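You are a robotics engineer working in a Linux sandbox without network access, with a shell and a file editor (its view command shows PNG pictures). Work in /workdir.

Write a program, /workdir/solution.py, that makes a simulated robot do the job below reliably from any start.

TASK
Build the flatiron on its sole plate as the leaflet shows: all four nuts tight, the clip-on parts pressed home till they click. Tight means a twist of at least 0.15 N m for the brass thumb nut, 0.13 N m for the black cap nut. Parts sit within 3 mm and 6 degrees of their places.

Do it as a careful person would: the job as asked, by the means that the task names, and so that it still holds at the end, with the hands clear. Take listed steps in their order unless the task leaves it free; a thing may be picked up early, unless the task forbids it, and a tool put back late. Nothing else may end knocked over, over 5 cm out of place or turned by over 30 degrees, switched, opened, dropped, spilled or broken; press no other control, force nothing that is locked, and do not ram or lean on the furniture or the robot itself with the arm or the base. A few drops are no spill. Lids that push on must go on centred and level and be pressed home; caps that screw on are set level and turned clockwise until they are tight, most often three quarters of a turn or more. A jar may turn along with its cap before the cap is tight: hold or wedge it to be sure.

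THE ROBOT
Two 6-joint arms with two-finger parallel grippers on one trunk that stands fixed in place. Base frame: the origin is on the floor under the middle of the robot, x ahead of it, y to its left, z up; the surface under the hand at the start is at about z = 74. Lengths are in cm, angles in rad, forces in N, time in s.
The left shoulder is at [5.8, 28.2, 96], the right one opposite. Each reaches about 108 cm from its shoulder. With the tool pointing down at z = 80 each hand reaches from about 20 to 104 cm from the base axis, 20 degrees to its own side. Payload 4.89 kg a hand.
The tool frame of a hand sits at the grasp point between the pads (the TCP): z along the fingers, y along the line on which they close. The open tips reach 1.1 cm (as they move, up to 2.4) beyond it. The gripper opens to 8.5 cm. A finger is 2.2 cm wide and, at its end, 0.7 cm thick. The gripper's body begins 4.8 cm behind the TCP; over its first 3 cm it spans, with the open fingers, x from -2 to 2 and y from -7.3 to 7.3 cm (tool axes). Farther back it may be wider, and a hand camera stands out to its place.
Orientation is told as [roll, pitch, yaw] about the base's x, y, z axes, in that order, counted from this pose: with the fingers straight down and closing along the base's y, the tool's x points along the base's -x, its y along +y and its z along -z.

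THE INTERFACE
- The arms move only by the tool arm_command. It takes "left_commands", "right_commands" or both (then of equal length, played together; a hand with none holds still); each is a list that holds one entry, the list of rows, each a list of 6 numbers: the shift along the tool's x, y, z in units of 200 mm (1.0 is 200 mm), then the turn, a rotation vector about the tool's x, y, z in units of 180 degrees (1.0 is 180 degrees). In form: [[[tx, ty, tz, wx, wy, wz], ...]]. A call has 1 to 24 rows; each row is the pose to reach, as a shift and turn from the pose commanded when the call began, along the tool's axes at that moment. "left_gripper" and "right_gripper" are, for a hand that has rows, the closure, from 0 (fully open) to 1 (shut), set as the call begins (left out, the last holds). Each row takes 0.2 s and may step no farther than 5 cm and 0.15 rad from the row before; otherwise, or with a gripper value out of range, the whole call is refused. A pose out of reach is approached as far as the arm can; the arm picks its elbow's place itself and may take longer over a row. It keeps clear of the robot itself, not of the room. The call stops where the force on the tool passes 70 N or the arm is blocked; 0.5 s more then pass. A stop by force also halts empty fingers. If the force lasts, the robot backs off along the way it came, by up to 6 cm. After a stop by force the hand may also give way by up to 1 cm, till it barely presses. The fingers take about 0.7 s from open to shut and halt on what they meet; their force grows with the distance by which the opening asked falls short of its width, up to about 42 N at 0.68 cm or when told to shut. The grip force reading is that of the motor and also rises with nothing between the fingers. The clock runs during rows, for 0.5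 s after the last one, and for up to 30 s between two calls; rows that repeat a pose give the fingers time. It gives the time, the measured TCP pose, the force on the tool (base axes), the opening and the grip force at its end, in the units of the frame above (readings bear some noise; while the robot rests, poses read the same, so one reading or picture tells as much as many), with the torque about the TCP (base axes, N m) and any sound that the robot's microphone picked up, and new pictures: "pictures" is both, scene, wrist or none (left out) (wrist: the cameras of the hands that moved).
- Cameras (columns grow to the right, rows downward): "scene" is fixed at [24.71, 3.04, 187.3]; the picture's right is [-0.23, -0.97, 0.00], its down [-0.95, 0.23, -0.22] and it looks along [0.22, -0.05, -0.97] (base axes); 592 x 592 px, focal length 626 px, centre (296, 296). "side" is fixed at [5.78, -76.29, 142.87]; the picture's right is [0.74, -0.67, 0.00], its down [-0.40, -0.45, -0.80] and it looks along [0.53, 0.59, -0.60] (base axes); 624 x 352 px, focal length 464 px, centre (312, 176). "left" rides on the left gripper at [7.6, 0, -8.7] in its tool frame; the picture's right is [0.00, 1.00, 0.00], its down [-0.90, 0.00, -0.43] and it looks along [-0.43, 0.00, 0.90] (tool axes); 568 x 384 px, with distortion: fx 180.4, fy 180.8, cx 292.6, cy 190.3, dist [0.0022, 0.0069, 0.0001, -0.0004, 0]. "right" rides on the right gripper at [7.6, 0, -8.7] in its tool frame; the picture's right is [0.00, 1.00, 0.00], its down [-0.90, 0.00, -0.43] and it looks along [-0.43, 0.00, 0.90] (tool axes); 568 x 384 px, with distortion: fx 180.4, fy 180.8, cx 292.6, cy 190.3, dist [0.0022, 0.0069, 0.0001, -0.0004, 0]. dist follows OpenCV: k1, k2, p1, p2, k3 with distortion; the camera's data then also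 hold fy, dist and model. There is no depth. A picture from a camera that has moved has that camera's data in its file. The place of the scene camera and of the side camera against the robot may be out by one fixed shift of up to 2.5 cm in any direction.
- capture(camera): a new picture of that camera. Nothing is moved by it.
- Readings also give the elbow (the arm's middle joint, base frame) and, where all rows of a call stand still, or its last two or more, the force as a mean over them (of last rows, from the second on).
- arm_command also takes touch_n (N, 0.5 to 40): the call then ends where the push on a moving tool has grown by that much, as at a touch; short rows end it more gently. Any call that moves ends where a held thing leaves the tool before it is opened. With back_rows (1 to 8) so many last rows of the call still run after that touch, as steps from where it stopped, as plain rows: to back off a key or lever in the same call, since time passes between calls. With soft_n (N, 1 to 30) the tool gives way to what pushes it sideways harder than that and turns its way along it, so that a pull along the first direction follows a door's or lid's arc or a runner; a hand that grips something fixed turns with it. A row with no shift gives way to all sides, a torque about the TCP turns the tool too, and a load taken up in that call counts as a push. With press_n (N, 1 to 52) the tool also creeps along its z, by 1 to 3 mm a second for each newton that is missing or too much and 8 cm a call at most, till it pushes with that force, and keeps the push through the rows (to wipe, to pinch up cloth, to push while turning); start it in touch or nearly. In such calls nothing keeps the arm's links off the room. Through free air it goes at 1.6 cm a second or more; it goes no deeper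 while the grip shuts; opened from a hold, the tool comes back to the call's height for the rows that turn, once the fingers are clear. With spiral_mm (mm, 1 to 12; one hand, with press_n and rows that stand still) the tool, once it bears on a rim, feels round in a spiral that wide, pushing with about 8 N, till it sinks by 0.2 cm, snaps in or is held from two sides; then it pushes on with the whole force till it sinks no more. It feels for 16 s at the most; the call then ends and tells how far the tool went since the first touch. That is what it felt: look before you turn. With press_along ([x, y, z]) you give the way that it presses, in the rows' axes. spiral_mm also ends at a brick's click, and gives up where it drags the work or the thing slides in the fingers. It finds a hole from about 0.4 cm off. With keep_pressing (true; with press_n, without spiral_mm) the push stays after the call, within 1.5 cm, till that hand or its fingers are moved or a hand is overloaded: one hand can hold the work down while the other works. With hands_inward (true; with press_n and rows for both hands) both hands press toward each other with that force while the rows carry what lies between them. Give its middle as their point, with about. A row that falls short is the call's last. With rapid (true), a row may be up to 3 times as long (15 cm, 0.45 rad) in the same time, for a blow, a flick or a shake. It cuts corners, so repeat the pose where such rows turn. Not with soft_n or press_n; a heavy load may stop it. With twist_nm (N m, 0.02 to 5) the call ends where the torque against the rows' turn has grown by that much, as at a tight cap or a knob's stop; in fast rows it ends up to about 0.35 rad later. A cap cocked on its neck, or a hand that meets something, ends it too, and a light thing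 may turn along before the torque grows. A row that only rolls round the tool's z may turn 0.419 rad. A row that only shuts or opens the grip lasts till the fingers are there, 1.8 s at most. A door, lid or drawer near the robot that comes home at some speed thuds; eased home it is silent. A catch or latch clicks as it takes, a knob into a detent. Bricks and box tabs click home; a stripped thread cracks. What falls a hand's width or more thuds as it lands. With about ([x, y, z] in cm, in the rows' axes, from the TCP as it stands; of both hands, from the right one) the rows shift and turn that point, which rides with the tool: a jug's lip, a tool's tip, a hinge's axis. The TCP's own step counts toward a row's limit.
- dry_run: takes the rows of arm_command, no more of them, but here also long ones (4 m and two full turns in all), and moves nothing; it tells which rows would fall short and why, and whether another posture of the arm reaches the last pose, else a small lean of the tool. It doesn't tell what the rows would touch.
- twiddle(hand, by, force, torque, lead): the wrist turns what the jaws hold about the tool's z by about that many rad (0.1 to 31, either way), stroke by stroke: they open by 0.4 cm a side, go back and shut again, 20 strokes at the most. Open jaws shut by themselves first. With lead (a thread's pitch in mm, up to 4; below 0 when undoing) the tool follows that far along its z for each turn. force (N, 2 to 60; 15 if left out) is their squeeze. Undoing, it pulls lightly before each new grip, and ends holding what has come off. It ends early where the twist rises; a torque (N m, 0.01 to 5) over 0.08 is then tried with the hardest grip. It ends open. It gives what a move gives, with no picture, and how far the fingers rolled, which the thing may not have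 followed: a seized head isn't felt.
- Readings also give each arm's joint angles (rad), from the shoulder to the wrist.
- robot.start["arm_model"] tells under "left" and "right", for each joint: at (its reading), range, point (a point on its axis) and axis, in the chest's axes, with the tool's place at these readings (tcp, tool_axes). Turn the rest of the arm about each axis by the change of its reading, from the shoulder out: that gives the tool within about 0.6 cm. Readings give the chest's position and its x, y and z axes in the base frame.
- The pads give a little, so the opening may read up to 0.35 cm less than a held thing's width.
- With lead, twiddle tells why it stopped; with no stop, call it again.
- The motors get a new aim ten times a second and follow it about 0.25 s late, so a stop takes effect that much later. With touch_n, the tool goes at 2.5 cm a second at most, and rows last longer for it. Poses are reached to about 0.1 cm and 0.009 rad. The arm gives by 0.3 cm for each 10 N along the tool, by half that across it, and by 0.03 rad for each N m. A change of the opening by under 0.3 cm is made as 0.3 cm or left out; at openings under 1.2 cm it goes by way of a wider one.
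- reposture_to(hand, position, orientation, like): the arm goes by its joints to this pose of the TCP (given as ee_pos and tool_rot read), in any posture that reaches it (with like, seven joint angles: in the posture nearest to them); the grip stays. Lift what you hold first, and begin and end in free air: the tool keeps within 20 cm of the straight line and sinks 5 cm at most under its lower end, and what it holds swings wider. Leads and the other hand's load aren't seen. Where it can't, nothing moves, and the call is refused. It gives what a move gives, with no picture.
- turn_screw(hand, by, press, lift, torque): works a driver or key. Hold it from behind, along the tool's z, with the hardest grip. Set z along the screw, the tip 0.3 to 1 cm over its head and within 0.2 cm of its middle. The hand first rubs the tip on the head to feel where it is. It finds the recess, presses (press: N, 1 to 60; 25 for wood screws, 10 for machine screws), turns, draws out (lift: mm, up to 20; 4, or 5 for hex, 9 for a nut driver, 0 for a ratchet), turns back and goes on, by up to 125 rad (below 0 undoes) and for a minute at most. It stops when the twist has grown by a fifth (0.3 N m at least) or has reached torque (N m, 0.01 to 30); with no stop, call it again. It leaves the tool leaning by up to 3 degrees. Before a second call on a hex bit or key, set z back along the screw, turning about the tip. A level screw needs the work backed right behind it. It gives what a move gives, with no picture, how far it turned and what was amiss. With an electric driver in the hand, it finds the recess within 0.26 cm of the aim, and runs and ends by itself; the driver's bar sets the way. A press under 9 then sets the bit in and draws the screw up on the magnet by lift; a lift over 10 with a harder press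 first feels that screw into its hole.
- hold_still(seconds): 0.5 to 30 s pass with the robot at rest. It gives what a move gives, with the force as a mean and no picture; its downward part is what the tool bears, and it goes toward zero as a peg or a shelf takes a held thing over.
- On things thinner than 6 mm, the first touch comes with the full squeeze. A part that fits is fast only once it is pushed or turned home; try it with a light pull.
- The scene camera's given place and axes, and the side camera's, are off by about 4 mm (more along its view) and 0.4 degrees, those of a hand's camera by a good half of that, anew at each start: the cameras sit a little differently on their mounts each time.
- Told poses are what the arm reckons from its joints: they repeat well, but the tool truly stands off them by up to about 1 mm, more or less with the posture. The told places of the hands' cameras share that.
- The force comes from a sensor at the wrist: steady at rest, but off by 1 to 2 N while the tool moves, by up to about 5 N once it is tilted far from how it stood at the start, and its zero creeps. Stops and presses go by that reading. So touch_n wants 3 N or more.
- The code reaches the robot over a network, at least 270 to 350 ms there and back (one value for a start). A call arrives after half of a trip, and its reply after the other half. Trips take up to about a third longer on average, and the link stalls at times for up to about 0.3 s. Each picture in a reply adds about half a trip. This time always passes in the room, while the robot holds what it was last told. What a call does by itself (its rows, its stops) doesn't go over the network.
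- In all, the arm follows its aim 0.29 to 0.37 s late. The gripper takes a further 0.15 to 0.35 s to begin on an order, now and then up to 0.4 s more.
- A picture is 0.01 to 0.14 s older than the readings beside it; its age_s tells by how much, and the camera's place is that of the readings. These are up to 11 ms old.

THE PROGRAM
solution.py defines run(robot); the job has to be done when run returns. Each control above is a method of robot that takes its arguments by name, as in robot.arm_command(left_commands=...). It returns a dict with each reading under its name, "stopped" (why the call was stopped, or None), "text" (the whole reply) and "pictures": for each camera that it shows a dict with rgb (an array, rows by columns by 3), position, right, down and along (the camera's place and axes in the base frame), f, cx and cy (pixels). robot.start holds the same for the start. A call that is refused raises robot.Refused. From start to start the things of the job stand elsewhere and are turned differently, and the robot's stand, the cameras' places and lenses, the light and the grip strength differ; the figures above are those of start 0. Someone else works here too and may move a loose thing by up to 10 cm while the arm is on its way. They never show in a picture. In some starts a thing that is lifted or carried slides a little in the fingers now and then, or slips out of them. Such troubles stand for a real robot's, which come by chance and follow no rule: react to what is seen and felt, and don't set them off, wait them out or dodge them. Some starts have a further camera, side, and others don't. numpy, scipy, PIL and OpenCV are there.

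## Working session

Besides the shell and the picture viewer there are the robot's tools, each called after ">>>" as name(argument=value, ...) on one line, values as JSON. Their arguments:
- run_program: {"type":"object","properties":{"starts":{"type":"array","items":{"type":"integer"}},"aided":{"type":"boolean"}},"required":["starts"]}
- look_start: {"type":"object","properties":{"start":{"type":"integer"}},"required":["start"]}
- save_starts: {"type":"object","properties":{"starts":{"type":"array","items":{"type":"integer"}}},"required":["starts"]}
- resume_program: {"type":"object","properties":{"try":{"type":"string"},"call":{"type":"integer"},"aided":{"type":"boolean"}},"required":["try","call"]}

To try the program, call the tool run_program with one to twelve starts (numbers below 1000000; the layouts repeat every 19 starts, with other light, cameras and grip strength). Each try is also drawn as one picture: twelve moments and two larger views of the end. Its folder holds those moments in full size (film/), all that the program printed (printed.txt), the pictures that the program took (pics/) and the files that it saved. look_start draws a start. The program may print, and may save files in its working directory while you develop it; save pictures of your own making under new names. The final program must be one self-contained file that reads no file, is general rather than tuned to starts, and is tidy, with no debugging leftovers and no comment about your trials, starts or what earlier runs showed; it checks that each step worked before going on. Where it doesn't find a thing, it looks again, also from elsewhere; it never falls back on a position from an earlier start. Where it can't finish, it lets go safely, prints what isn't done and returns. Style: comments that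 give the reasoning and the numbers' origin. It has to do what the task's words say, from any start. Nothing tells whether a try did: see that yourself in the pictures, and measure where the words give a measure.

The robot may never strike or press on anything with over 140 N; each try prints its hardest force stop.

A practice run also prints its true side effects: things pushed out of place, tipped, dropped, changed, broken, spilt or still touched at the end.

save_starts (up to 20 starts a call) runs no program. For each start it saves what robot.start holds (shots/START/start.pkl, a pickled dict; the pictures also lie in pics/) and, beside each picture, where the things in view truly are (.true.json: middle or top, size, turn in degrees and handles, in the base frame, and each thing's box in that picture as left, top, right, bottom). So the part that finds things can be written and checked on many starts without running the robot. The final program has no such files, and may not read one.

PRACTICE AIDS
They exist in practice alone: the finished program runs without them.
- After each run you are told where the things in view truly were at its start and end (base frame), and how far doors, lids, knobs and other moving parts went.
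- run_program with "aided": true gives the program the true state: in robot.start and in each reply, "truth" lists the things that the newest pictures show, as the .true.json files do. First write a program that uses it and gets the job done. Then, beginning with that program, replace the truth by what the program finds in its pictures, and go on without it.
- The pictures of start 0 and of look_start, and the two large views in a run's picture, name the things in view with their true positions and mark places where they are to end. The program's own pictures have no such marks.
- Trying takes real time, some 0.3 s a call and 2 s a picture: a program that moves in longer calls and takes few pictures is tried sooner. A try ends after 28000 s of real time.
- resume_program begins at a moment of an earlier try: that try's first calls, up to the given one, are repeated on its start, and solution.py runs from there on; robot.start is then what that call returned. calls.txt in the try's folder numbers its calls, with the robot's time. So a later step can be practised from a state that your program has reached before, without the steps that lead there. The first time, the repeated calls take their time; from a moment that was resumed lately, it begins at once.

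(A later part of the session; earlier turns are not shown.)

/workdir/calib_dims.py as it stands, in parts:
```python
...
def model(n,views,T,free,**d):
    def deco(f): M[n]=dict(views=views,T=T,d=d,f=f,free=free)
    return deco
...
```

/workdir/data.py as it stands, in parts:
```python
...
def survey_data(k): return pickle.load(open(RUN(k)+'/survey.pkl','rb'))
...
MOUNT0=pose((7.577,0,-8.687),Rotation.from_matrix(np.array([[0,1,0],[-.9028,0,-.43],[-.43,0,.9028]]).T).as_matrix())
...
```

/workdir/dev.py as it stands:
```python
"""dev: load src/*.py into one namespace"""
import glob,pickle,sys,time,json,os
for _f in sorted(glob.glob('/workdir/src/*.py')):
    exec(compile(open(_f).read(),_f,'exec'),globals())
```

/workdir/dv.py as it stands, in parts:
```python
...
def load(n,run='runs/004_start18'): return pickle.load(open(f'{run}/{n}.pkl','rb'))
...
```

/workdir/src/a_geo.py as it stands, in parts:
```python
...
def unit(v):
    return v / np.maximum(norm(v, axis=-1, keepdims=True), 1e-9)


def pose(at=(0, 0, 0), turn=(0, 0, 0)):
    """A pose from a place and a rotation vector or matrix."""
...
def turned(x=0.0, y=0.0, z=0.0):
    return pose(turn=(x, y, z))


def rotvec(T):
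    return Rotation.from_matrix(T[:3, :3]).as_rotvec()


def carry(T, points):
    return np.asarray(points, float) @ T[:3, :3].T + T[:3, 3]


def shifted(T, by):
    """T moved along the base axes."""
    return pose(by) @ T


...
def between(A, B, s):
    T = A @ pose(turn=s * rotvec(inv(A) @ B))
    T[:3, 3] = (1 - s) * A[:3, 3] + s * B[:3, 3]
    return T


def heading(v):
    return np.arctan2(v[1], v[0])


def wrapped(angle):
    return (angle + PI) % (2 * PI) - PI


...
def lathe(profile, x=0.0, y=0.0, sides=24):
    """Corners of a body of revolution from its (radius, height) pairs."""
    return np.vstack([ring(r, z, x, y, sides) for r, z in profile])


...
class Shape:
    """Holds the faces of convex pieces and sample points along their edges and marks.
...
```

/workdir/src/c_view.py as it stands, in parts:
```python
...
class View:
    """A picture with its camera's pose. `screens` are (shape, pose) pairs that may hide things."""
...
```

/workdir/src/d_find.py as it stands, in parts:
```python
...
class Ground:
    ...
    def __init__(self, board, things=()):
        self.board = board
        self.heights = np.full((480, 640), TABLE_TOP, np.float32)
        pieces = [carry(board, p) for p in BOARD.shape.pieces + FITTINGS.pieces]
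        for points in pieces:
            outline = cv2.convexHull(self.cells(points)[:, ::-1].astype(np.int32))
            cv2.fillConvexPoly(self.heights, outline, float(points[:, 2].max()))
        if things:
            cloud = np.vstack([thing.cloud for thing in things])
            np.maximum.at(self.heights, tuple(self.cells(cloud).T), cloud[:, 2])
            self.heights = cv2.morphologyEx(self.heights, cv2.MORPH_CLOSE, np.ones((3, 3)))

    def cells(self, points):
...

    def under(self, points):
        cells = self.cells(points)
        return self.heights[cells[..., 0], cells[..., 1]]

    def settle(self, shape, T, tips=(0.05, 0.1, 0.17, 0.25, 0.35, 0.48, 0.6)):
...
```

View /workdir/v/a.png

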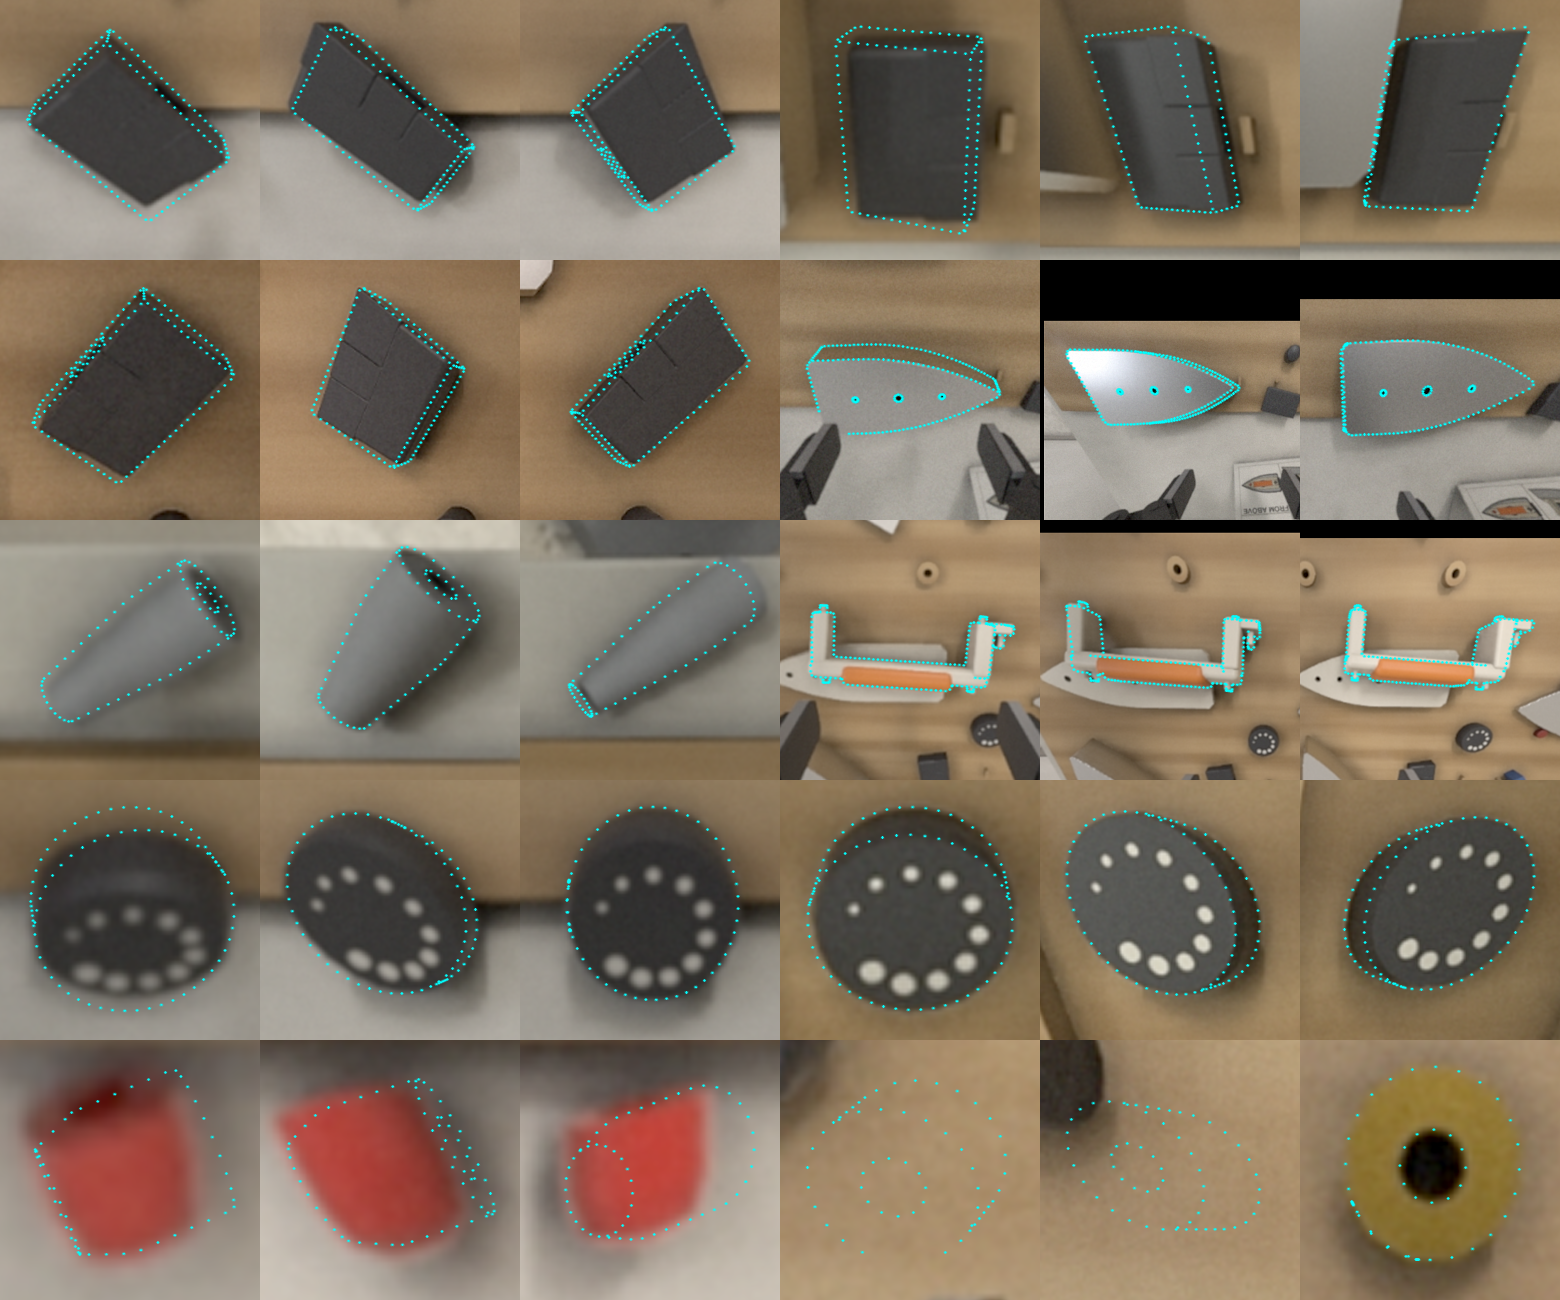

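```bash
cd /workdir
python - <<'EOF'
import pickle,numpy as np
np.set_printoptions(precision=3,suppress=True,linewidth=170)
s=pickle.load(open('/workdir/shots/0/start.pkl','rb'))
print(s.keys()); 
for k,v in s['arm_model']['right'].items(): print(k,v)
print(s['arm_model'].keys())
print(s['text'][:1500])
for k in range(19):
    s=pickle.load(open(f'/workdir/shots/{k}/start.pkl','rb'))
    print(k,s['left_ee_pos'],s['right_ee_pos'],s['left_tool_rot'],s['right_tool_rot'],s['chest position'],list(s['pictures']))
EOF
head -30 runs/004_start18/calls.txt; ls runs
```

```text
dict_keys(['stopped', 'text', 't', 'left_ee_pos', 'left_tool_rot', 'left_wrist_force', 'left_torque', 'left_gripper_width', 'left_grip_force', 'left_joint angles', 'left_elbow', 'right_ee_pos', 'right_tool_rot', 'right_wrist_force', 'right_torque', 'right_gripper_width', 'right_grip_force', 'right_joint angles', 'right_elbow', 'chest position', 'chest axes', 'pictures', 'arm_model'])
at [0.03491, 0.36163, 0.0, 1.46695, 1.82841, 1.5708, 0.03508]
range [[-2.96706, 2.96706], [-1.65806, 1.95477], [0.0, 0.0], [0.03491, 2.86234], [-1.15192, 4.76475], [-2.96706, 2.96706], [-3.05433, 3.05433]]
point [[6.0, -42.0, 0.0], [5.52, -28.21, 0.0], [5.52, -28.21, 0.0], [21.0, -40.78, 39.75], [58.88, -39.45, 29.76], [58.44, -26.76, 29.76], [68.43, -26.41, 19.76]]
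axis [[0.0, 0.0, 1.0], [-0.0349, 0.9994, 0.0], [0.0, 0.0, 0.0], [-0.0349, 0.9994, 0.0], [0.0349, -0.9994, 0.0], [-0.9994, -0.0349, 0.0001], [-0.0001, -0.0001, -1.0]]
slides [False, False, False, False, False, False, False]
tcp [68.43, -26.42, 5.55]
tool_axes [[-1.0, 0.0001, 0.0001], [0.0001, 1.0, -0.0001], [-0.0001, -0.0001, -1.0]]
dict_keys(['left', 'right'])
t: 0.0
left_ee_pos: [52.5, 27.84, 105.43]
left_tool_rot: [0.0, 0.0, 0.0]
left_wrist_force: [0.0, 0.0, 0.0]
left_torque: [0.0, 0.0, 0.0]
left_gripper_width: 8.53
left_grip_force: 0.0
left_joint angles: [0.017, -0.035, 0.0, 1.833, 1.799, 1.571, 0.017]
left_elbow: [4.51, 41.29, 138.49]
right_ee_pos: [68.43, -26.43, 101.56]
right_tool_rot: [0.0, 0.0, 0.0]
right_wrist_force: [0.0, 0.0, 0.0]
right_torque: [0.0, 0.0, 0.0]
right_gripper_width: 8.53
right_grip_force: 0.1
right_joint angles: [0.035, 0.361, 0.0, 1.468, 1.829, 1.571, 0.035]
right_elbow: [21.02, -40.78, 135.79]
chest position: [0.01, -0.0, 95.99]
chest axes: [[1.0, 0.0, 0.0], [0.0, 1.0, 0.0], [0.0, 0.0, 1.0]]
0 [52.5, 27.84, 105.43] [68.43, -26.43, 101.56] [0.0, 0.0, 0.0] [0.0, 0.0, 0.0] [0.01, -0.0, 95.99] ['scene', 'right', 'left', 'side']
1 [53.38, 17.1, 102.63] [53.54, -34.1, 98.78] [0.0, -0.002, 0.0] [0.0, -0.002, 0.001] [-0.0, 0.01, 96.0] ['scene', 'right', 'left', 'side']
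2 [62.36, 12.77, 103.68] [48.02, -36.52, 100.32] [0.0, 0.0, 0.002] [-0.002, -0.002, 0.005] [0.01, 0.02, 95.98] ['scene', 'right', 'left', 'side']
3 [54.25, 14.25, 103.51] [62.73, -36.0, 108.3] [-0.002, 0.0, 0.001] [-0.002, -0.002, 0.003] [0.0, -0.01, 96.0] ['scene', 'right', 'left', 'side']
4 [64.91, 12.67, 99.06] [62.86, -48.08, 101.14] [0.0, 0.0, 0.0] [0.0, 0.0, 0.0] [0.0, 0.01, 96.0] ['scene', 'right', 'left', 'side']
5 [62.73, 35.62, 100.66] [52.68, -19.15, 108.98] [0.0, 0.0, 0.0] [0.0, 0.0, 0.0] [0.01, -0.0, 96.01] ['scene', 'right', 'left', 'side']
6 [59.8, 27.72, 99.33] [58.85, -26.63, 104.99] [0.0, 0.0, 0.0] [0.0, 0.0, -0.002] [0.01, -0.01, 96.03] ['scene', 'right', 'left', 'side']
7 [63.08, 23.91, 98.76] [57.33, -36.04, 100.76] [0.002, 0.0, 0.002] [0.0, 0.0, 0.0] [-0.0, -0.0, 96.01] ['scene', 'right', 'left', 'side']
8 [53.91, 15.34, 109.29] [54.88, -29.61, 101.07] [0.0, -0.002, 0.0] [0.0, -0.002, 0.0] [-0.0, -0.0, 96.01] ['scene', 'right', 'left', 'side']
9 [61.98, 33.25, 104.24] [61.73, -13.82, 106.07] [0.0, 0.0, 0.0] [0.0, 0.002, 0.0] [-0.01, 0.01, 96.0] ['scene', 'right', 'left', 'side']
10 [65.9, 22.54, 98.95] [70.33, -33.84, 104.1] [0.0, 0.0, 0.0] [0.0, 0.0, 0.0] [-0.01, 0.0, 96.0] ['scene', 'right', 'left', 'side']
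11 [66.0, 38.61, 105.34] [52.39, -19.76, 100.96] [0.0, 0.0, 0.0] [0.0, 0.002, 0.0] [0.01, -0.0, 96.0] ['scene', 'right', 'left', 'side']
12 [66.28, 28.23, 106.96] [66.3, -21.59, 105.72] [0.0, 0.0, 0.0] [0.0, -0.002, -0.002] [0.03, 0.0, 96.0] ['scene', 'right', 'left', 'side']
13 [62.77, 25.06, 103.47] [64.89, -36.03, 104.83] [0.0, 0.0, 0.0] [-0.004, -0.002, 0.002] [0.01, -0.01, 96.0] ['scene', 'right', 'left', 'side']
14 [53.14, 17.94, 106.64] [61.09, -39.12, 99.43] [0.0, 0.0, 0.0] [0.0, 0.0, 0.0] [0.01, -0.0, 95.99] ['scene', 'right', 'left', 'side']
15 [64.25, 7.65, 101.81] [60.01, -53.15, 102.33] [0.0, 0.0, 0.0] [0.0, 0.0, 0.0] [-0.0, 0.02, 95.99] ['scene', 'right', 'left', 'side']
16 [54.49, 13.05, 100.74] [51.25, -33.74, 109.2] [0.0, 0.0, 0.0] [0.0, 0.0, 0.0] [-0.01, -0.01, 95.99] ['scene', 'right', 'left', 'side']
17 [54.03, 14.79, 98.41] [56.14, -31.77, 104.05] [0.0, 0.002, -0.003] [0.0, 0.0, 0.0] [-0.01, -0.0, 96.01] ['scene', 'right', 'left', 'side']
18 [55.85, 4.5, 106.83] [52.61, -49.94, 104.99] [0.0, 0.0, 0.0] [0.0, 0.0, 0.0] [0.01, -0.01, 95.99] ['scene', 'right', 'left', 'side']
1 3.9 s arm_command
2 4.2 s capture
3 6.1 s arm_command
4 7.2 s arm_command
5 10.7 s arm_command
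6 12.0 s arm_command
7 13.2 s arm_command
8 13.5 s capture
9 14.8 s arm_command
10 18.2 s arm_command
11 19.3 s arm_command
12 20.5 s arm_command
13 20.8 s capture
14 22.1 s arm_command
15 25.1 s arm_command
16 26.3 s arm_command
17 27.4 s arm_command
18 27.7 s capture
19 29.1 s arm_command
20 32.0 s arm_command
21 33.2 s arm_command
22 34.3 s arm_command
23 34.7 s capture
24 36.0 s arm_command
25 37.7 s arm_command
26 38.9 s arm_command
27 40.1 s arm_command
28 40.4 s capture
29 41.9 s arm_command
30 43.1 s arm_command
002_start0
003_start0
004_start18
005_start0
005_start1
005_start2
005_start3
006_start2
007_start0
007_start1
007_start10
007_start11
007_start2
007_start3
007_start4
007_start5
007_start6
007_start7
007_start8
007_start9
008_start12
008_start13
008_start14
008_start15
008_start16
008_start17
008_start18
```

```bash
cd /workdir && cat > src/e_arm.py <<'EOF'


# ----------------------------------------------------------------------------
# The arms
# ----------------------------------------------------------------------------

class Trouble(Exception):
    """Something did not go as planned; the step may be tried again."""


DOWN = np.diag([-1.0, 1, -1, 1])  # the tool with its fingers straight down, closing along y
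WIDEST = 8.5


def tip(width):
    """How far the finger tips reach beyond the TCP. They swing on links of 5.67 cm (fitted to touches)."""
    return np.sqrt(5.67 ** 2 - (width / 2 - 0.55) ** 2) - 3.23


@functools.cache
def fingers(width):
    """Pad, finger and linkage of both sides at an opening, in the tool's frame."""
    h, end = width / 2, tip(width)
    link = ((h, end - 3.9), (h + 1.35, end - 3.9), (h + 3.3, end - 4.6), (max(h + 3.3, 6), -9), (0.4, -9), (0.4, -4.8))
    side = [box((-1.1, 1.1), (h, h + 0.7), (end - 0.8, end)),
            box((-1.1, 1.1), (h, h + 1.35), (end - 3.9, end - 0.75)),
            np.array([(x, y, z) for y, z in link for x in (-1.9, 1.9)])]
    return Shape(side + [points * (1, -1, 1) for points in side])


# Palm, body, camera, the bracket opposite it and the wrist, each with about half a centimetre to spare.
HAND = Shape([box((-2.3, 2.3), (-4.2, 4.2), (-10, -4.6)), lathe([(4.3, -9.5), (4.3, -18)], sides=12),
              box((3, 10.4), (-3, 3), (-13, -7.8)), box((-6.1, -3), (-2.4, 2.4), (-13.4, -7.9)),
              lathe([(5, -17), (8, -25), (8, -36)], sides=12)])


@functools.cache
def gripper_cloud(width):
    cloud = fingers(width).cloud
    return np.vstack([cloud[cloud[:, 2] > -4], cloud[::5], HAND.corners, HAND.cloud[::12]])


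def camera_pose(picture):
    axes = np.c_[picture['right'], picture['down'], picture['along']]
    return pose(picture['position'], Rotation.from_matrix(axes).as_matrix())


class Chain:
    """The kinematics of one arm, to choose among poses before moving."""

    REAL = [0, 1, 3, 4, 5, 6]  # the third of the seven joints that are told does not move

    def __init__(self, model, chest):
        self.home = np.array(model['at'])[self.REAL]
        self.lowest, self.highest = np.array(model['range'])[self.REAL].T
        self.points = np.array(model['point'])[self.REAL] + chest
        self.axes = unit(np.array(model['axis'])[self.REAL])
        self.tool = pose(np.add(model['tcp'], chest), Rotation.from_matrix(np.transpose(model['tool_axes'])).as_matrix())

    def forward(self, joints):
        """The tool's pose, and each joint's axis and a point on it."""
        R, t, axes, points = np.eye(3), np.zeros(3), [], []
        for angle, axis, point in zip(joints - self.home, self.axes, self.points):
            axes.append(R @ axis)
            points.append(R @ point + t)
            R = R @ cv2.Rodrigues(angle * axis)[0]
            t = points[-1] - R @ point
        return pose(t, R) @ self.tool, np.array(axes), np.array(points)

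    def solve(self, goal, spare=0.15):
        """Joint angles for a pose, in the posture that the arm starts in, or None if that is near a limit."""
        joints = self.home.copy()
        for _ in range(30):
            T, axes, points = self.forward(joints)
            miss = np.r_[goal[:3, 3] - T[:3, 3], 30 * np.cross(T[:3, 2], goal[:3, 2])]
            if norm(miss) < 0.02:
                break
            swing = axes - np.outer(axes @ T[:3, 2], T[:3, 2])
            J = np.c_[np.cross(axes, T[:3, 3] - points), 30 * swing].T[:, :5]
            step = np.linalg.solve(J.T @ J + np.eye(5), J.T @ miss)
            joints[:5] += step / max(1, np.abs(step).max() / 0.4)
        else:
            return None
        joints[5] = wrapped(joints[5] + heading(T[:3, :3].T @ goal[:3, 0]))
        within = (joints > self.lowest + spare) & (joints < self.highest - spare)
        # With the elbow or the wrist nearly straight, small moves of the tool need large ones of the joints.
        return joints if within.all() and joints[2] > 0.35 and np.sin(joints[4]) > 0.4 else None


class Arm:
    def __init__(self, robot, side):
        self.robot, self.side = robot, side
        self.sign = 1 if side == 'left' else -1
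        self.chain = Chain(robot.start['arm_model'][side], robot.start['chest position'])
        self.read(robot.start)
        self.aim = self.tool
        self.mount = inv(self.tool) @ camera_pose(robot.start['pictures'][side])
        self.held = None  # a Thing whose pose is given in the tool's frame

    def read(self, reply):
        self.reply = reply
        turn = Rotation.from_euler('xyz', reply[f'{self.side}_tool_rot']).as_matrix()
        self.tool = pose(reply[f'{self.side}_ee_pos'], turn) @ DOWN
        self.width = reply[f'{self.side}_gripper_width']
        self.force = np.array(reply[f'{self.side}_wrist_force'])

    def call(self, control, **arguments):
        try:
            self.read(getattr(self.robot, control)(**arguments))
        except self.robot.Refused as refusal:
            raise Trouble(f'{control} was refused: {refusal}') from refusal
        self.aim = self.tool

    def rows(self, poses):
        return {f'{self.side}_commands': [[[*(D[:3, 3] / 20), *(rotvec(D) / PI)] for D in inv(self.aim) @ poses]]}

    def send(self, poses, **options):
        """One call. The aim is carried on, as the reading lags it by the drives' play, unless the call cut it short."""
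        self.call('arm_command', **self.rows(poses), **options)
        if not self.reply['stopped'] and 'press_n' not in options:
            self.aim = poses[-1]

    def follow(self, poses, **options):
        """Goes through poses in free air."""
        for first in range(0, len(poses), 22):
            self.send(poses[first:first + 22], **options)
            if self.reply['stopped']:
                raise Trouble(f'the {self.side} arm was stopped: {self.reply["stopped"]}')
        if gap(self.tool, self.aim)[0] > 1.5:
            self.aim = self.tool
            raise Trouble(f'the {self.side} arm fell short')

    @staticmethod
    def line(A, B, step=4.0):
        distance, angle = gap(A, B)
        count = int(max(distance / step, angle / 0.12)) + 1
        return [between(A, B, (k + 1) / count) for k in range(count)]

    def move(self, goal, step=4.0):
        self.follow(self.line(self.aim, goal, step) + [goal])

    def touch(self, goal, force=4.0):
        """Goes slowly toward a pose; tells whether it met something on the way."""
        self.send(self.line(self.aim, goal, 2.0), touch_n=force)
        return bool(self.reply['stopped'])

    def open(self, width):
        self.send([self.aim], **{f'{self.side}_gripper': float(np.clip(1 - width / WIDEST, 0, 1))})

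    @property
    def cloud(self):
        """Points on the hand and on what it holds."""
        return np.vstack([gripper_cloud(round(self.width * 5) / 5)] + ([self.held.cloud] if self.held else []))

    def sweep(self, goal):
        """Poses on a straight line to the goal, turning as the joints would, so that no limit is crossed."""
        start, end = self.chain.solve(self.aim, -0.1), self.chain.solve(goal, 0.03)
        if end is None:
            raise Trouble(f'a pose is out of the {self.side} arm\'s reach')
        if start is None:
            start = np.array(self.reply[f'{self.side}_joint angles'])[Chain.REAL]
        count = int(gap(self.aim, goal)[0] / 4 + np.abs(end - start).sum() / 0.12) + 2
        return [pose((1 - s) * self.aim[:3, 3] + s * goal[:3, 3], self.chain.forward(start + s * (end - start))[0][:3, :3])
                for s in np.linspace(0, 1, count)[:-1]] + [goal]

    def travel(self, goal, ground):
        """Straight up as far as needed to pass over everything, across, and straight down to the goal."""
        path = self.sweep(goal)
        cloud = self.cloud[::4]
        top = max(T[2, 3] + ground.overlap(carry(T, cloud), 2.0) for T in path) + 1.5
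        heights = np.linspace(max(top, self.aim[2, 3]), max(top, goal[2, 3]), len(path))
        path = [shifted(T, (z - T[2, 3]) * EZ) for T, z in zip(path, heights)]
        # Rows may be 5 cm and 0.15 rad long, three times that when rapid, which is for an empty hand.
        limits = np.array((4.8, 0.145) if self.held else (10, 0.36))
        across = path[:1]
        for T, following in zip(path[1:], path[2:]):
            if (gap(across[-1], following) > limits).any():
                across.append(T)
        # The arm follows late and would cut the corners, so it dwells on them.
        up = self.line(self.aim, path[0]) + [path[0]] if top > self.aim[2, 3] + 0.1 else []
        down = [path[-1]] + self.line(path[-1], goal) if top > goal[2, 3] + 0.1 else []
        self.follow(up + across[1:] + [path[-1]] + down + [goal], rapid=not self.held)

    def look(self):
        """A picture from the hand, once it has come to rest."""
        self.send([self.aim], pictures='wrist')
        screens = [(fingers(round(self.width * 5) / 5), self.tool)]
        view = View(self.reply['pictures'][self.side], self.tool @ self.mount, screens)
        view.tool = self.tool
        return view

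    def facing(self, point, turn, distance, aside=0.0, ahead=0.0):
        """The tool's pose from which a point shows that far off, in the middle of what the fingers leave free."""
        return pose(point) @ turn @ pose(-self.mount[:3, 3] - distance * np.array([-0.12 - ahead, aside, 1]))
EOF
python - <<'EOF'
import re
p='/workdir/src/d_find.py'; s=open(p).read()
s=s.replace('''        if things:
            cloud = np.vstack([thing.cloud for thing in things])
            np.maximum.at(self.heights, tuple(self.cells(cloud).T), cloud[:, 2])
            self.heights = cv2.morphologyEx(self.heights, cv2.MORPH_CLOSE, np.ones((3, 3)))
''','''        self.heights[:4 * 18] = 81  # the beam that bears the robot's arms
        if things:
            cloud = np.vstack([thing.cloud for thing in things])
            np.maximum.at(self.heights, tuple(self.cells(cloud).T), cloud[:, 2])
            self.heights = cv2.morphologyEx(self.heights, cv2.MORPH_CLOSE, np.ones((3, 3)))
        self.widened = {0: self.heights}
''')
s=s.replace('''    def under(self, points):
        cells = self.cells(points)
        return self.heights[cells[..., 0], cells[..., 1]]
''','''    def under(self, points, margin=0):
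        """The greatest height within a margin of each point."""
        if margin not in self.widened:
            disc = cv2.getStructuringElement(cv2.MORPH_ELLIPSE, (int(8 * margin) + 1,) * 2)
            self.widened[margin] = cv2.dilate(self.heights, disc)
        cells = self.cells(points)
        return self.widened[margin][cells[..., 0], cells[..., 1]]

    def overlap(self, points, margin=0):
        """How far the points would have to be lifted to be clear; below 0 if they are."""
        return (self.under(points, margin) - points[:, 2]).max()
''')
open(p,'w').write(s)
EOF
cat > t10.py <<'EOF'
from data import *
s=pickle.load(open('/workdir/shots/0/start.pkl','rb'))
ch=Chain(s['arm_model']['right'],s['chest position'])
print(ch.tool)
for r in survey_data(0):
    T=pose(r['right_ee_pos'],Rotation.from_euler('xyz',r['right_tool_rot']).as_matrix())@DOWN
    print(ch.solve(T),np.array(r['right_joint angles'])[Chain.REAL])
    p=r['pictures'].get('right')
    if p: print((inv(T)@camera_pose(p))[:3,3],rotvec(inv(MOUNT0)@inv(T)@camera_pose(p)))
t=time.time()
for yaw in np.arange(-3,3.1,1):
  for pit in (0,1,-1):
    T=pose((60,-8,78))@turned(z=yaw)@DOWN@turned(y=pit); q=ch.solve(T)
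    print(yaw,pit,q, None if q is None else np.round(gap(ch.forward(q)[0],T),3))
print((time.time()-t)/21)
t=time.time(); print(len(gripper_cloud(3.)),time.time()-t);t=time.time(); print(len(gripper_cloud(4.)),time.time()-t)
for k in range(0,19,3):
    s=pickle.load(open(f'/workdir/shots/{k}/start.pkl','rb'))
    for h in('left','right'):
        T=pose(s[h+'_ee_pos'],Rotation.from_euler('xyz',s[h+'_tool_rot']).as_matrix())@DOWN; M=inv(T)@camera_pose(s['pictures'][h]); print(k,h,M[:3,3],rotvec(inv(MOUNT0)@M),s['pictures'][h]['f'])
EOF
python t10.py
```

```text
[[ -1.     0.    -0.    68.44]
 [  0.     1.    -0.   -26.42]
 [  0.    -0.    -1.   101.54]
 [  0.     0.     0.     1.  ]]
[-1.254 -0.311  1.99   1.678  1.568 -1.254] [-1.253 -0.311  1.99   1.677  1.569 -1.253]
[-0.237 -0.075  2.186  2.112  1.571 -0.237] [-0.236 -0.073  2.185  2.112  1.571 -0.236]
[ 7.6   0.04 -8.78] [-0.001 -0.    -0.   ]
[-0.154  0.427  1.576  2.001  1.571 -0.154] [-0.154  0.428  1.576  2.002  1.571 -0.154]
[ 7.608  0.03  -8.785] [-0.002 -0.    -0.   ]
[0.184 0.533 1.413 1.946 1.573 0.184] [0.183 0.534 1.412 1.946 1.573 0.183]
[ 7.6    0.032 -8.78 ] [-0.     0.001  0.   ]
[0.267 0.095 2.015 2.11  1.571 0.267] [0.267 0.094 2.016 2.11  1.571 0.267]
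[ 7.62  0.02 -8.77] [-0.001  0.     0.   ]
-3.0 0 None None
-3.0 1 None None
-3.0 -1 None None
-2.0 0 [0.351 0.631 1.74  2.37  1.571 2.351] [0.016 0.   ]
-2.0 1 [0.045 0.851 2.135 3.605 0.725 2.331] [0.018 0.   ]
-2.0 -1 [0.534 1.123 0.852 1.068 2.072 2.782] [0.017 0.   ]
-1.0 0 [0.351 0.631 1.74  2.37  1.571 1.351] [0.011 0.   ]
-1.0 1 [0.053 0.806 1.568 1.718 0.751 0.759] [0.007 0.   ]
-1.0 -1 [0.67  0.853 1.644 2.344 2.563 1.753] [0.014 0.   ]
0.0 0 [0.351 0.631 1.74  2.37  1.571 0.351] [0.003 0.   ]
0.0 1 [0.264 1.141 0.804 0.961 1.349 0.145] [0.003 0.   ]
0.0 -1 [0.507 0.92  2.064 3.921 1.992 0.292] [0.003 0.   ]
1.0 0 [ 0.351  0.631  1.74   2.37   1.571 -0.649] [0.006 0.   ]
1.0 1 [ 0.504  1.162  0.767  0.988  1.983 -0.284] [0.003 0.   ]
1.0 -1 [ 0.079  0.876  2.157  3.789  0.837 -0.618] [0.006 0.   ]
2.0 0 [ 0.351  0.631  1.74   2.37   1.571 -1.649] [0.013 0.   ]
2.0 1 [ 0.663  0.868  1.536  2.058  2.53  -1.156] [0.009 0.   ]
2.0 -1 [ 0.033  0.768  1.687  1.914  0.682 -2.229] [0.016 0.   ]
3.0 0 [ 0.351  0.631  1.74   2.37   1.571 -2.649] [0.017 0.   ]
3.0 1 [ 0.558  0.919  2.017  3.809  2.143 -2.715] [0.017 0.   ]
3.0 -1 None None
0.0009216581072126116
5087 0.10711503028869629
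5107 0.005944490432739258
0 left [ 7.6  -0.06 -8.61] [-0.002  0.    -0.   ] 180.4
0 right [ 7.63  0.05 -8.77] [-0.001 -0.    -0.   ] 180.4
3 left [ 7.58  0.06 -8.63] [-0.     0.002  0.   ] 180.4
3 right [ 7.482  0.015 -8.785] [ 0.001 -0.     0.   ] 180.4
6 left [ 7.56 -0.03 -8.61] [-0.    -0.001 -0.002] 180.4
6 right [ 7.68  -0.035 -8.76 ] [-0.001  0.    -0.002] 180.4
9 left [ 7.64 -0.04 -8.59] [ 0.    -0.002  0.   ] 180.4
9 right [ 7.608  0.03  -8.785] [-0.    -0.002  0.001] 180.4
12 left [ 7.64  0.   -8.64] [-0.002  0.001  0.   ] 180.4
12 right [ 7.553  0.065 -8.775] [-0.001  0.002 -0.   ] 180.4
15 left [ 7.55  0.02 -8.62] [-0.001  0.     0.001] 180.4
15 right [ 7.6  -0.05 -8.78] [0.    0.    0.002] 180.4
18 left [ 7.55  0.04 -8.61] [-0.     0.001 -0.001] 180.4
18 right [ 7.48 -0.04 -8.77] [-0.     0.001 -0.001] 180.4
```

>>> save_starts(starts=[1000,2003,40007,777777])

```text
shots/1000: start.pkl, pics/000_scene.true.json, pics/000_right.true.json, pics/000_left.true.json, pics/000_side.true.json
shots/2003: start.pkl, pics/000_scene.true.json, pics/000_right.true.json, pics/000_left.true.json, pics/000_side.true.json
shots/40007: start.pkl, pics/000_scene.true.json, pics/000_right.true.json, pics/000_left.true.json, pics/000_side.true.json
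shots/777777: start.pkl, pics/000_scene.true.json, pics/000_right.true.json, pics/000_left.true.json, pics/000_side.true.json
```

```bash
cd /workdir
python - <<'EOF'
import json,pickle
for k in (1000,2003,40007,777777):
    for j in (k,k%19):
        t=json.load(open(f'/workdir/shots/{j}/pics/000_scene.true.json'))
        t=t if isinstance(t,list) else t.get('things',t)
        s=pickle.load(open(f'/workdir/shots/{j}/start.pkl','rb'))
        print(j,[(x['name'][:6],x['centre']) for x in t if x['name'] in('thermal fuse','heat dial','iron handle')],s['right_ee_pos'],list(s['pictures']),s['pictures']['scene']['position'],s['pictures']['right']['f'])
EOF
```

```text
1000 [('therma', [40.5, 4.5, 76.1]), ('heat d', [68.9, 24.7, 75.3]), ('iron h', [36.3, -15.8, 76.3])] [65.78, -26.03, 104.85] ['scene', 'right', 'left', 'side'] [ 16.98   0.39 218.92] 180.4
12 [('therma', [40.5, 4.5, 76.1]), ('heat d', [68.9, 24.7, 75.3]), ('iron h', [36.3, -15.8, 76.3])] [66.3, -21.59, 105.72] ['scene', 'right', 'left', 'side'] [ 17.22   1.05 182.75] 180.4
2003 [('therma', [50.5, -5.5, 76.1]), ('heat d', [53.2, 1.6, 75.5]), ('iron h', [46.9, -34.5, 76.3])] [57.15, -33.04, 107.8] ['scene', 'right', 'left', 'side'] [ 18.3  -10.88 181.14] 180.4
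8 [('therma', [50.5, -5.5, 76.1]), ('heat d', [53.2, 1.6, 75.5]), ('iron h', [46.9, -34.5, 76.3])] [54.88, -29.61, 101.07] ['scene', 'right', 'left', 'side'] [ 22.27   2.35 182.42] 180.4
40007 [('therma', [40.5, 4.5, 76.1]), ('heat d', [68.9, 24.7, 75.3]), ('iron h', [36.3, -15.8, 76.3])] [62.83, -16.85, 101.9] ['scene', 'right', 'left', 'side'] [ -2.24  13.19 212.69] 180.4
12 [('therma', [40.5, 4.5, 76.1]), ('heat d', [68.9, 24.7, 75.3]), ('iron h', [36.3, -15.8, 76.3])] [66.3, -21.59, 105.72] ['scene', 'right', 'left', 'side'] [ 17.22   1.05 182.75] 180.4
777777 [('therma', [40.5, 4.5, 76.1]), ('heat d', [68.9, 24.7, 75.3]), ('iron h', [36.3, -15.8, 76.3])] [51.77, -21.48, 107.38] ['scene', 'right', 'left', 'side'] [-5.0000e-02 -6.2990e+01  1.4086e+02] 180.4
12 [('therma', [40.5, 4.5, 76.1]), ('heat d', [68.9, 24.7, 75.3]), ('iron h', [36.3, -15.8, 76.3])] [66.3, -21.59, 105.72] ['scene', 'right', 'left', 'side'] [ 17.22   1.05 182.75] 180.4
```

```bash
cd /workdir && python - <<'EOF'
import pickle,cv2,numpy as np
np.set_printoptions(precision=2,suppress=True,linewidth=170)
ims=[]
for k in list(range(19))+[1000,2003,40007,777777]:
    s=pickle.load(open(f'/workdir/shots/{k}/start.pkl','rb')); p=s['pictures']['scene']; q=s['pictures'].get('side')
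    print(k,p['position'],p['along'],p['f'],p['rgb'].shape,p.get('dist'),'|',q and (q['position'],q['f'],q['rgb'].shape), s['pictures']['right']['rgb'].shape)
    if k>18:
        im=np.zeros((620,700,3),np.uint8); a=p['rgb'][:620,:700]; im[:a.shape[0],:a.shape[1]]=a[...,::-1]; ims.append(im)
cv2.imwrite('v/a.png',np.vstack([np.hstack(ims[:2]),np.hstack(ims[2:])]))
EOF
```

```text
0 [ 24.71   3.04 187.3 ] [ 0.22 -0.05 -0.97] 625.8 (592, 592, 3) None | (array([  5.78, -76.29, 142.87]), 464.3, (352, 624, 3)) (384, 568, 3)
1 [ 41.57 -16.18 177.21] [ 0.06  0.15 -0.99] 551.5 (592, 592, 3) None | (array([  9.59,  89.2 , 156.39]), 483.6, (352, 624, 3)) (384, 568, 3)
2 [ 24.1   -8.01 178.9 ] [ 0.18 -0.03 -0.98] 664.1 (592, 592, 3) None | (array([ 83.94, -63.39, 154.66]), 322.4, (352, 624, 3)) (384, 568, 3)
3 [ 54.43  16.58 181.17] [ 0.19 -0.27 -0.95] 617.6 (592, 592, 3) None | (array([ 86.22,  89.18, 169.04]), 483.6, (352, 624, 3)) (384, 568, 3)
4 [ 15.74 -25.75 213.84] [ 0.36  0.11 -0.93] 761.4 (592, 592, 3) None | (array([  6.14, -77.84, 138.18]), 483.6, (352, 624, 3)) (384, 568, 3)
5 [ 52.54  12.59 188.76] [-0.   -0.15 -0.99] 609.5 (592, 592, 3) None | (array([ 16.12, -78.44, 144.44]), 438.8, (352, 624, 3)) (384, 568, 3)
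6 [ 43.87  -2.51 186.66] [ 0.12 -0.01 -0.99] 652.9 (592, 592, 3) None | (array([ 97.86,  46.65, 163.11]), 358.2, (352, 624, 3)) (384, 568, 3)
7 [ 21.91  14.98 215.2 ] [ 0.28 -0.17 -0.95] 784.4 (592, 592, 3) None | (array([ 13.55, -81.01, 140.73]), 483.6, (352, 624, 3)) (384, 568, 3)
8 [ 22.27   2.35 182.42] [ 0.28 -0.09 -0.95] 681.5 (592, 592, 3) None | (array([ 20.33,  71.34, 140.1 ]), 446.3, (352, 624, 3)) (384, 568, 3)
9 [ 19.91  19.81 216.56] [ 0.24 -0.1  -0.97] 813.3 (592, 592, 3) None | (array([ 92.08,  73.91, 149.48]), 421.5, (352, 624, 3)) (384, 568, 3)
10 [ 36.65  -3.04 186.64] [ 0.2  -0.06 -0.98] 638.5 (592, 592, 3) None | (array([   1.39, -107.22,  162.25]), 483.6, (352, 624, 3)) (384, 568, 3)
11 [ 20.05  21.63 177.79] [ 0.25 -0.23 -0.94] 690.5 (592, 592, 3) None | (array([  1.49, -66.93, 140.11]), 483.6, (352, 624, 3)) (384, 568, 3)
12 [ 17.22   1.05 182.75] [ 0.28  0.02 -0.96] 628.8 (592, 592, 3) None | (array([ 18.57,  76.15, 148.05]), 471.2, (352, 624, 3)) (384, 568, 3)
13 [ 30.66   3.64 180.12] [ 0.22 -0.06 -0.97] 627.6 (592, 592, 3) None | (array([  1.24, -56.99, 139.78]), 483.6, (352, 624, 3)) (384, 568, 3)
14 [ 37.07  -2.07 185.23] [ 0.19 -0.04 -0.98] 669.0 (592, 592, 3) None | (array([ 34.55, 100.9 , 162.97]), 483.6, (352, 624, 3)) (384, 568, 3)
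15 [ 42.59 -15.01 180.34] [ 0.12  0.04 -0.99] 550.6 (592, 592, 3) None | (array([ 87.93, -72.43, 150.16]), 335.1, (352, 624, 3)) (384, 568, 3)
16 [ 26.19  -8.26 182.67] [ 0.29 -0.01 -0.96] 639.3 (592, 592, 3) None | (array([  4.39, -75.15, 141.01]), 483.6, (352, 624, 3)) (384, 568, 3)
17 [ 26.52   8.93 220.67] [ 0.25 -0.07 -0.97] 813.3 (592, 592, 3) None | (array([ 88.99,  61.4 , 160.  ]), 389.3, (352, 624, 3)) (384, 568, 3)
18 [ 14.86 -26.67 218.79] [ 0.33  0.14 -0.93] 707.0 (592, 592, 3) None | (array([ -2.8 , -77.16, 139.38]), 483.6, (352, 624, 3)) (384, 568, 3)
1000 [ 16.98   0.39 218.92] [ 0.21  0.03 -0.98] 813.3 (592, 592, 3) None | (array([ 18.9 , -68.7 , 146.48]), 483.6, (352, 624, 3)) (384, 568, 3)
2003 [ 18.3  -10.88 181.14] [ 0.31  0.06 -0.95] 623.8 (592, 592, 3) None | (array([ 96.17, -54.98, 157.77]), 328.1, (352, 624, 3)) (384, 568, 3)
40007 [ -2.24  13.19 212.69] [ 0.39 -0.06 -0.92] 813.3 (592, 592, 3) None | (array([ 11.46,  70.32, 151.3 ]), 483.6, (352, 624, 3)) (384, 568, 3)
777777 [ -0.05 -62.99 140.86] [ 0.57  0.58 -0.58] 642.7 (592, 592, 3) None | (array([-15.  ,  97.91, 158.76]), 483.6, (352, 624, 3)) (384, 568, 3)
```

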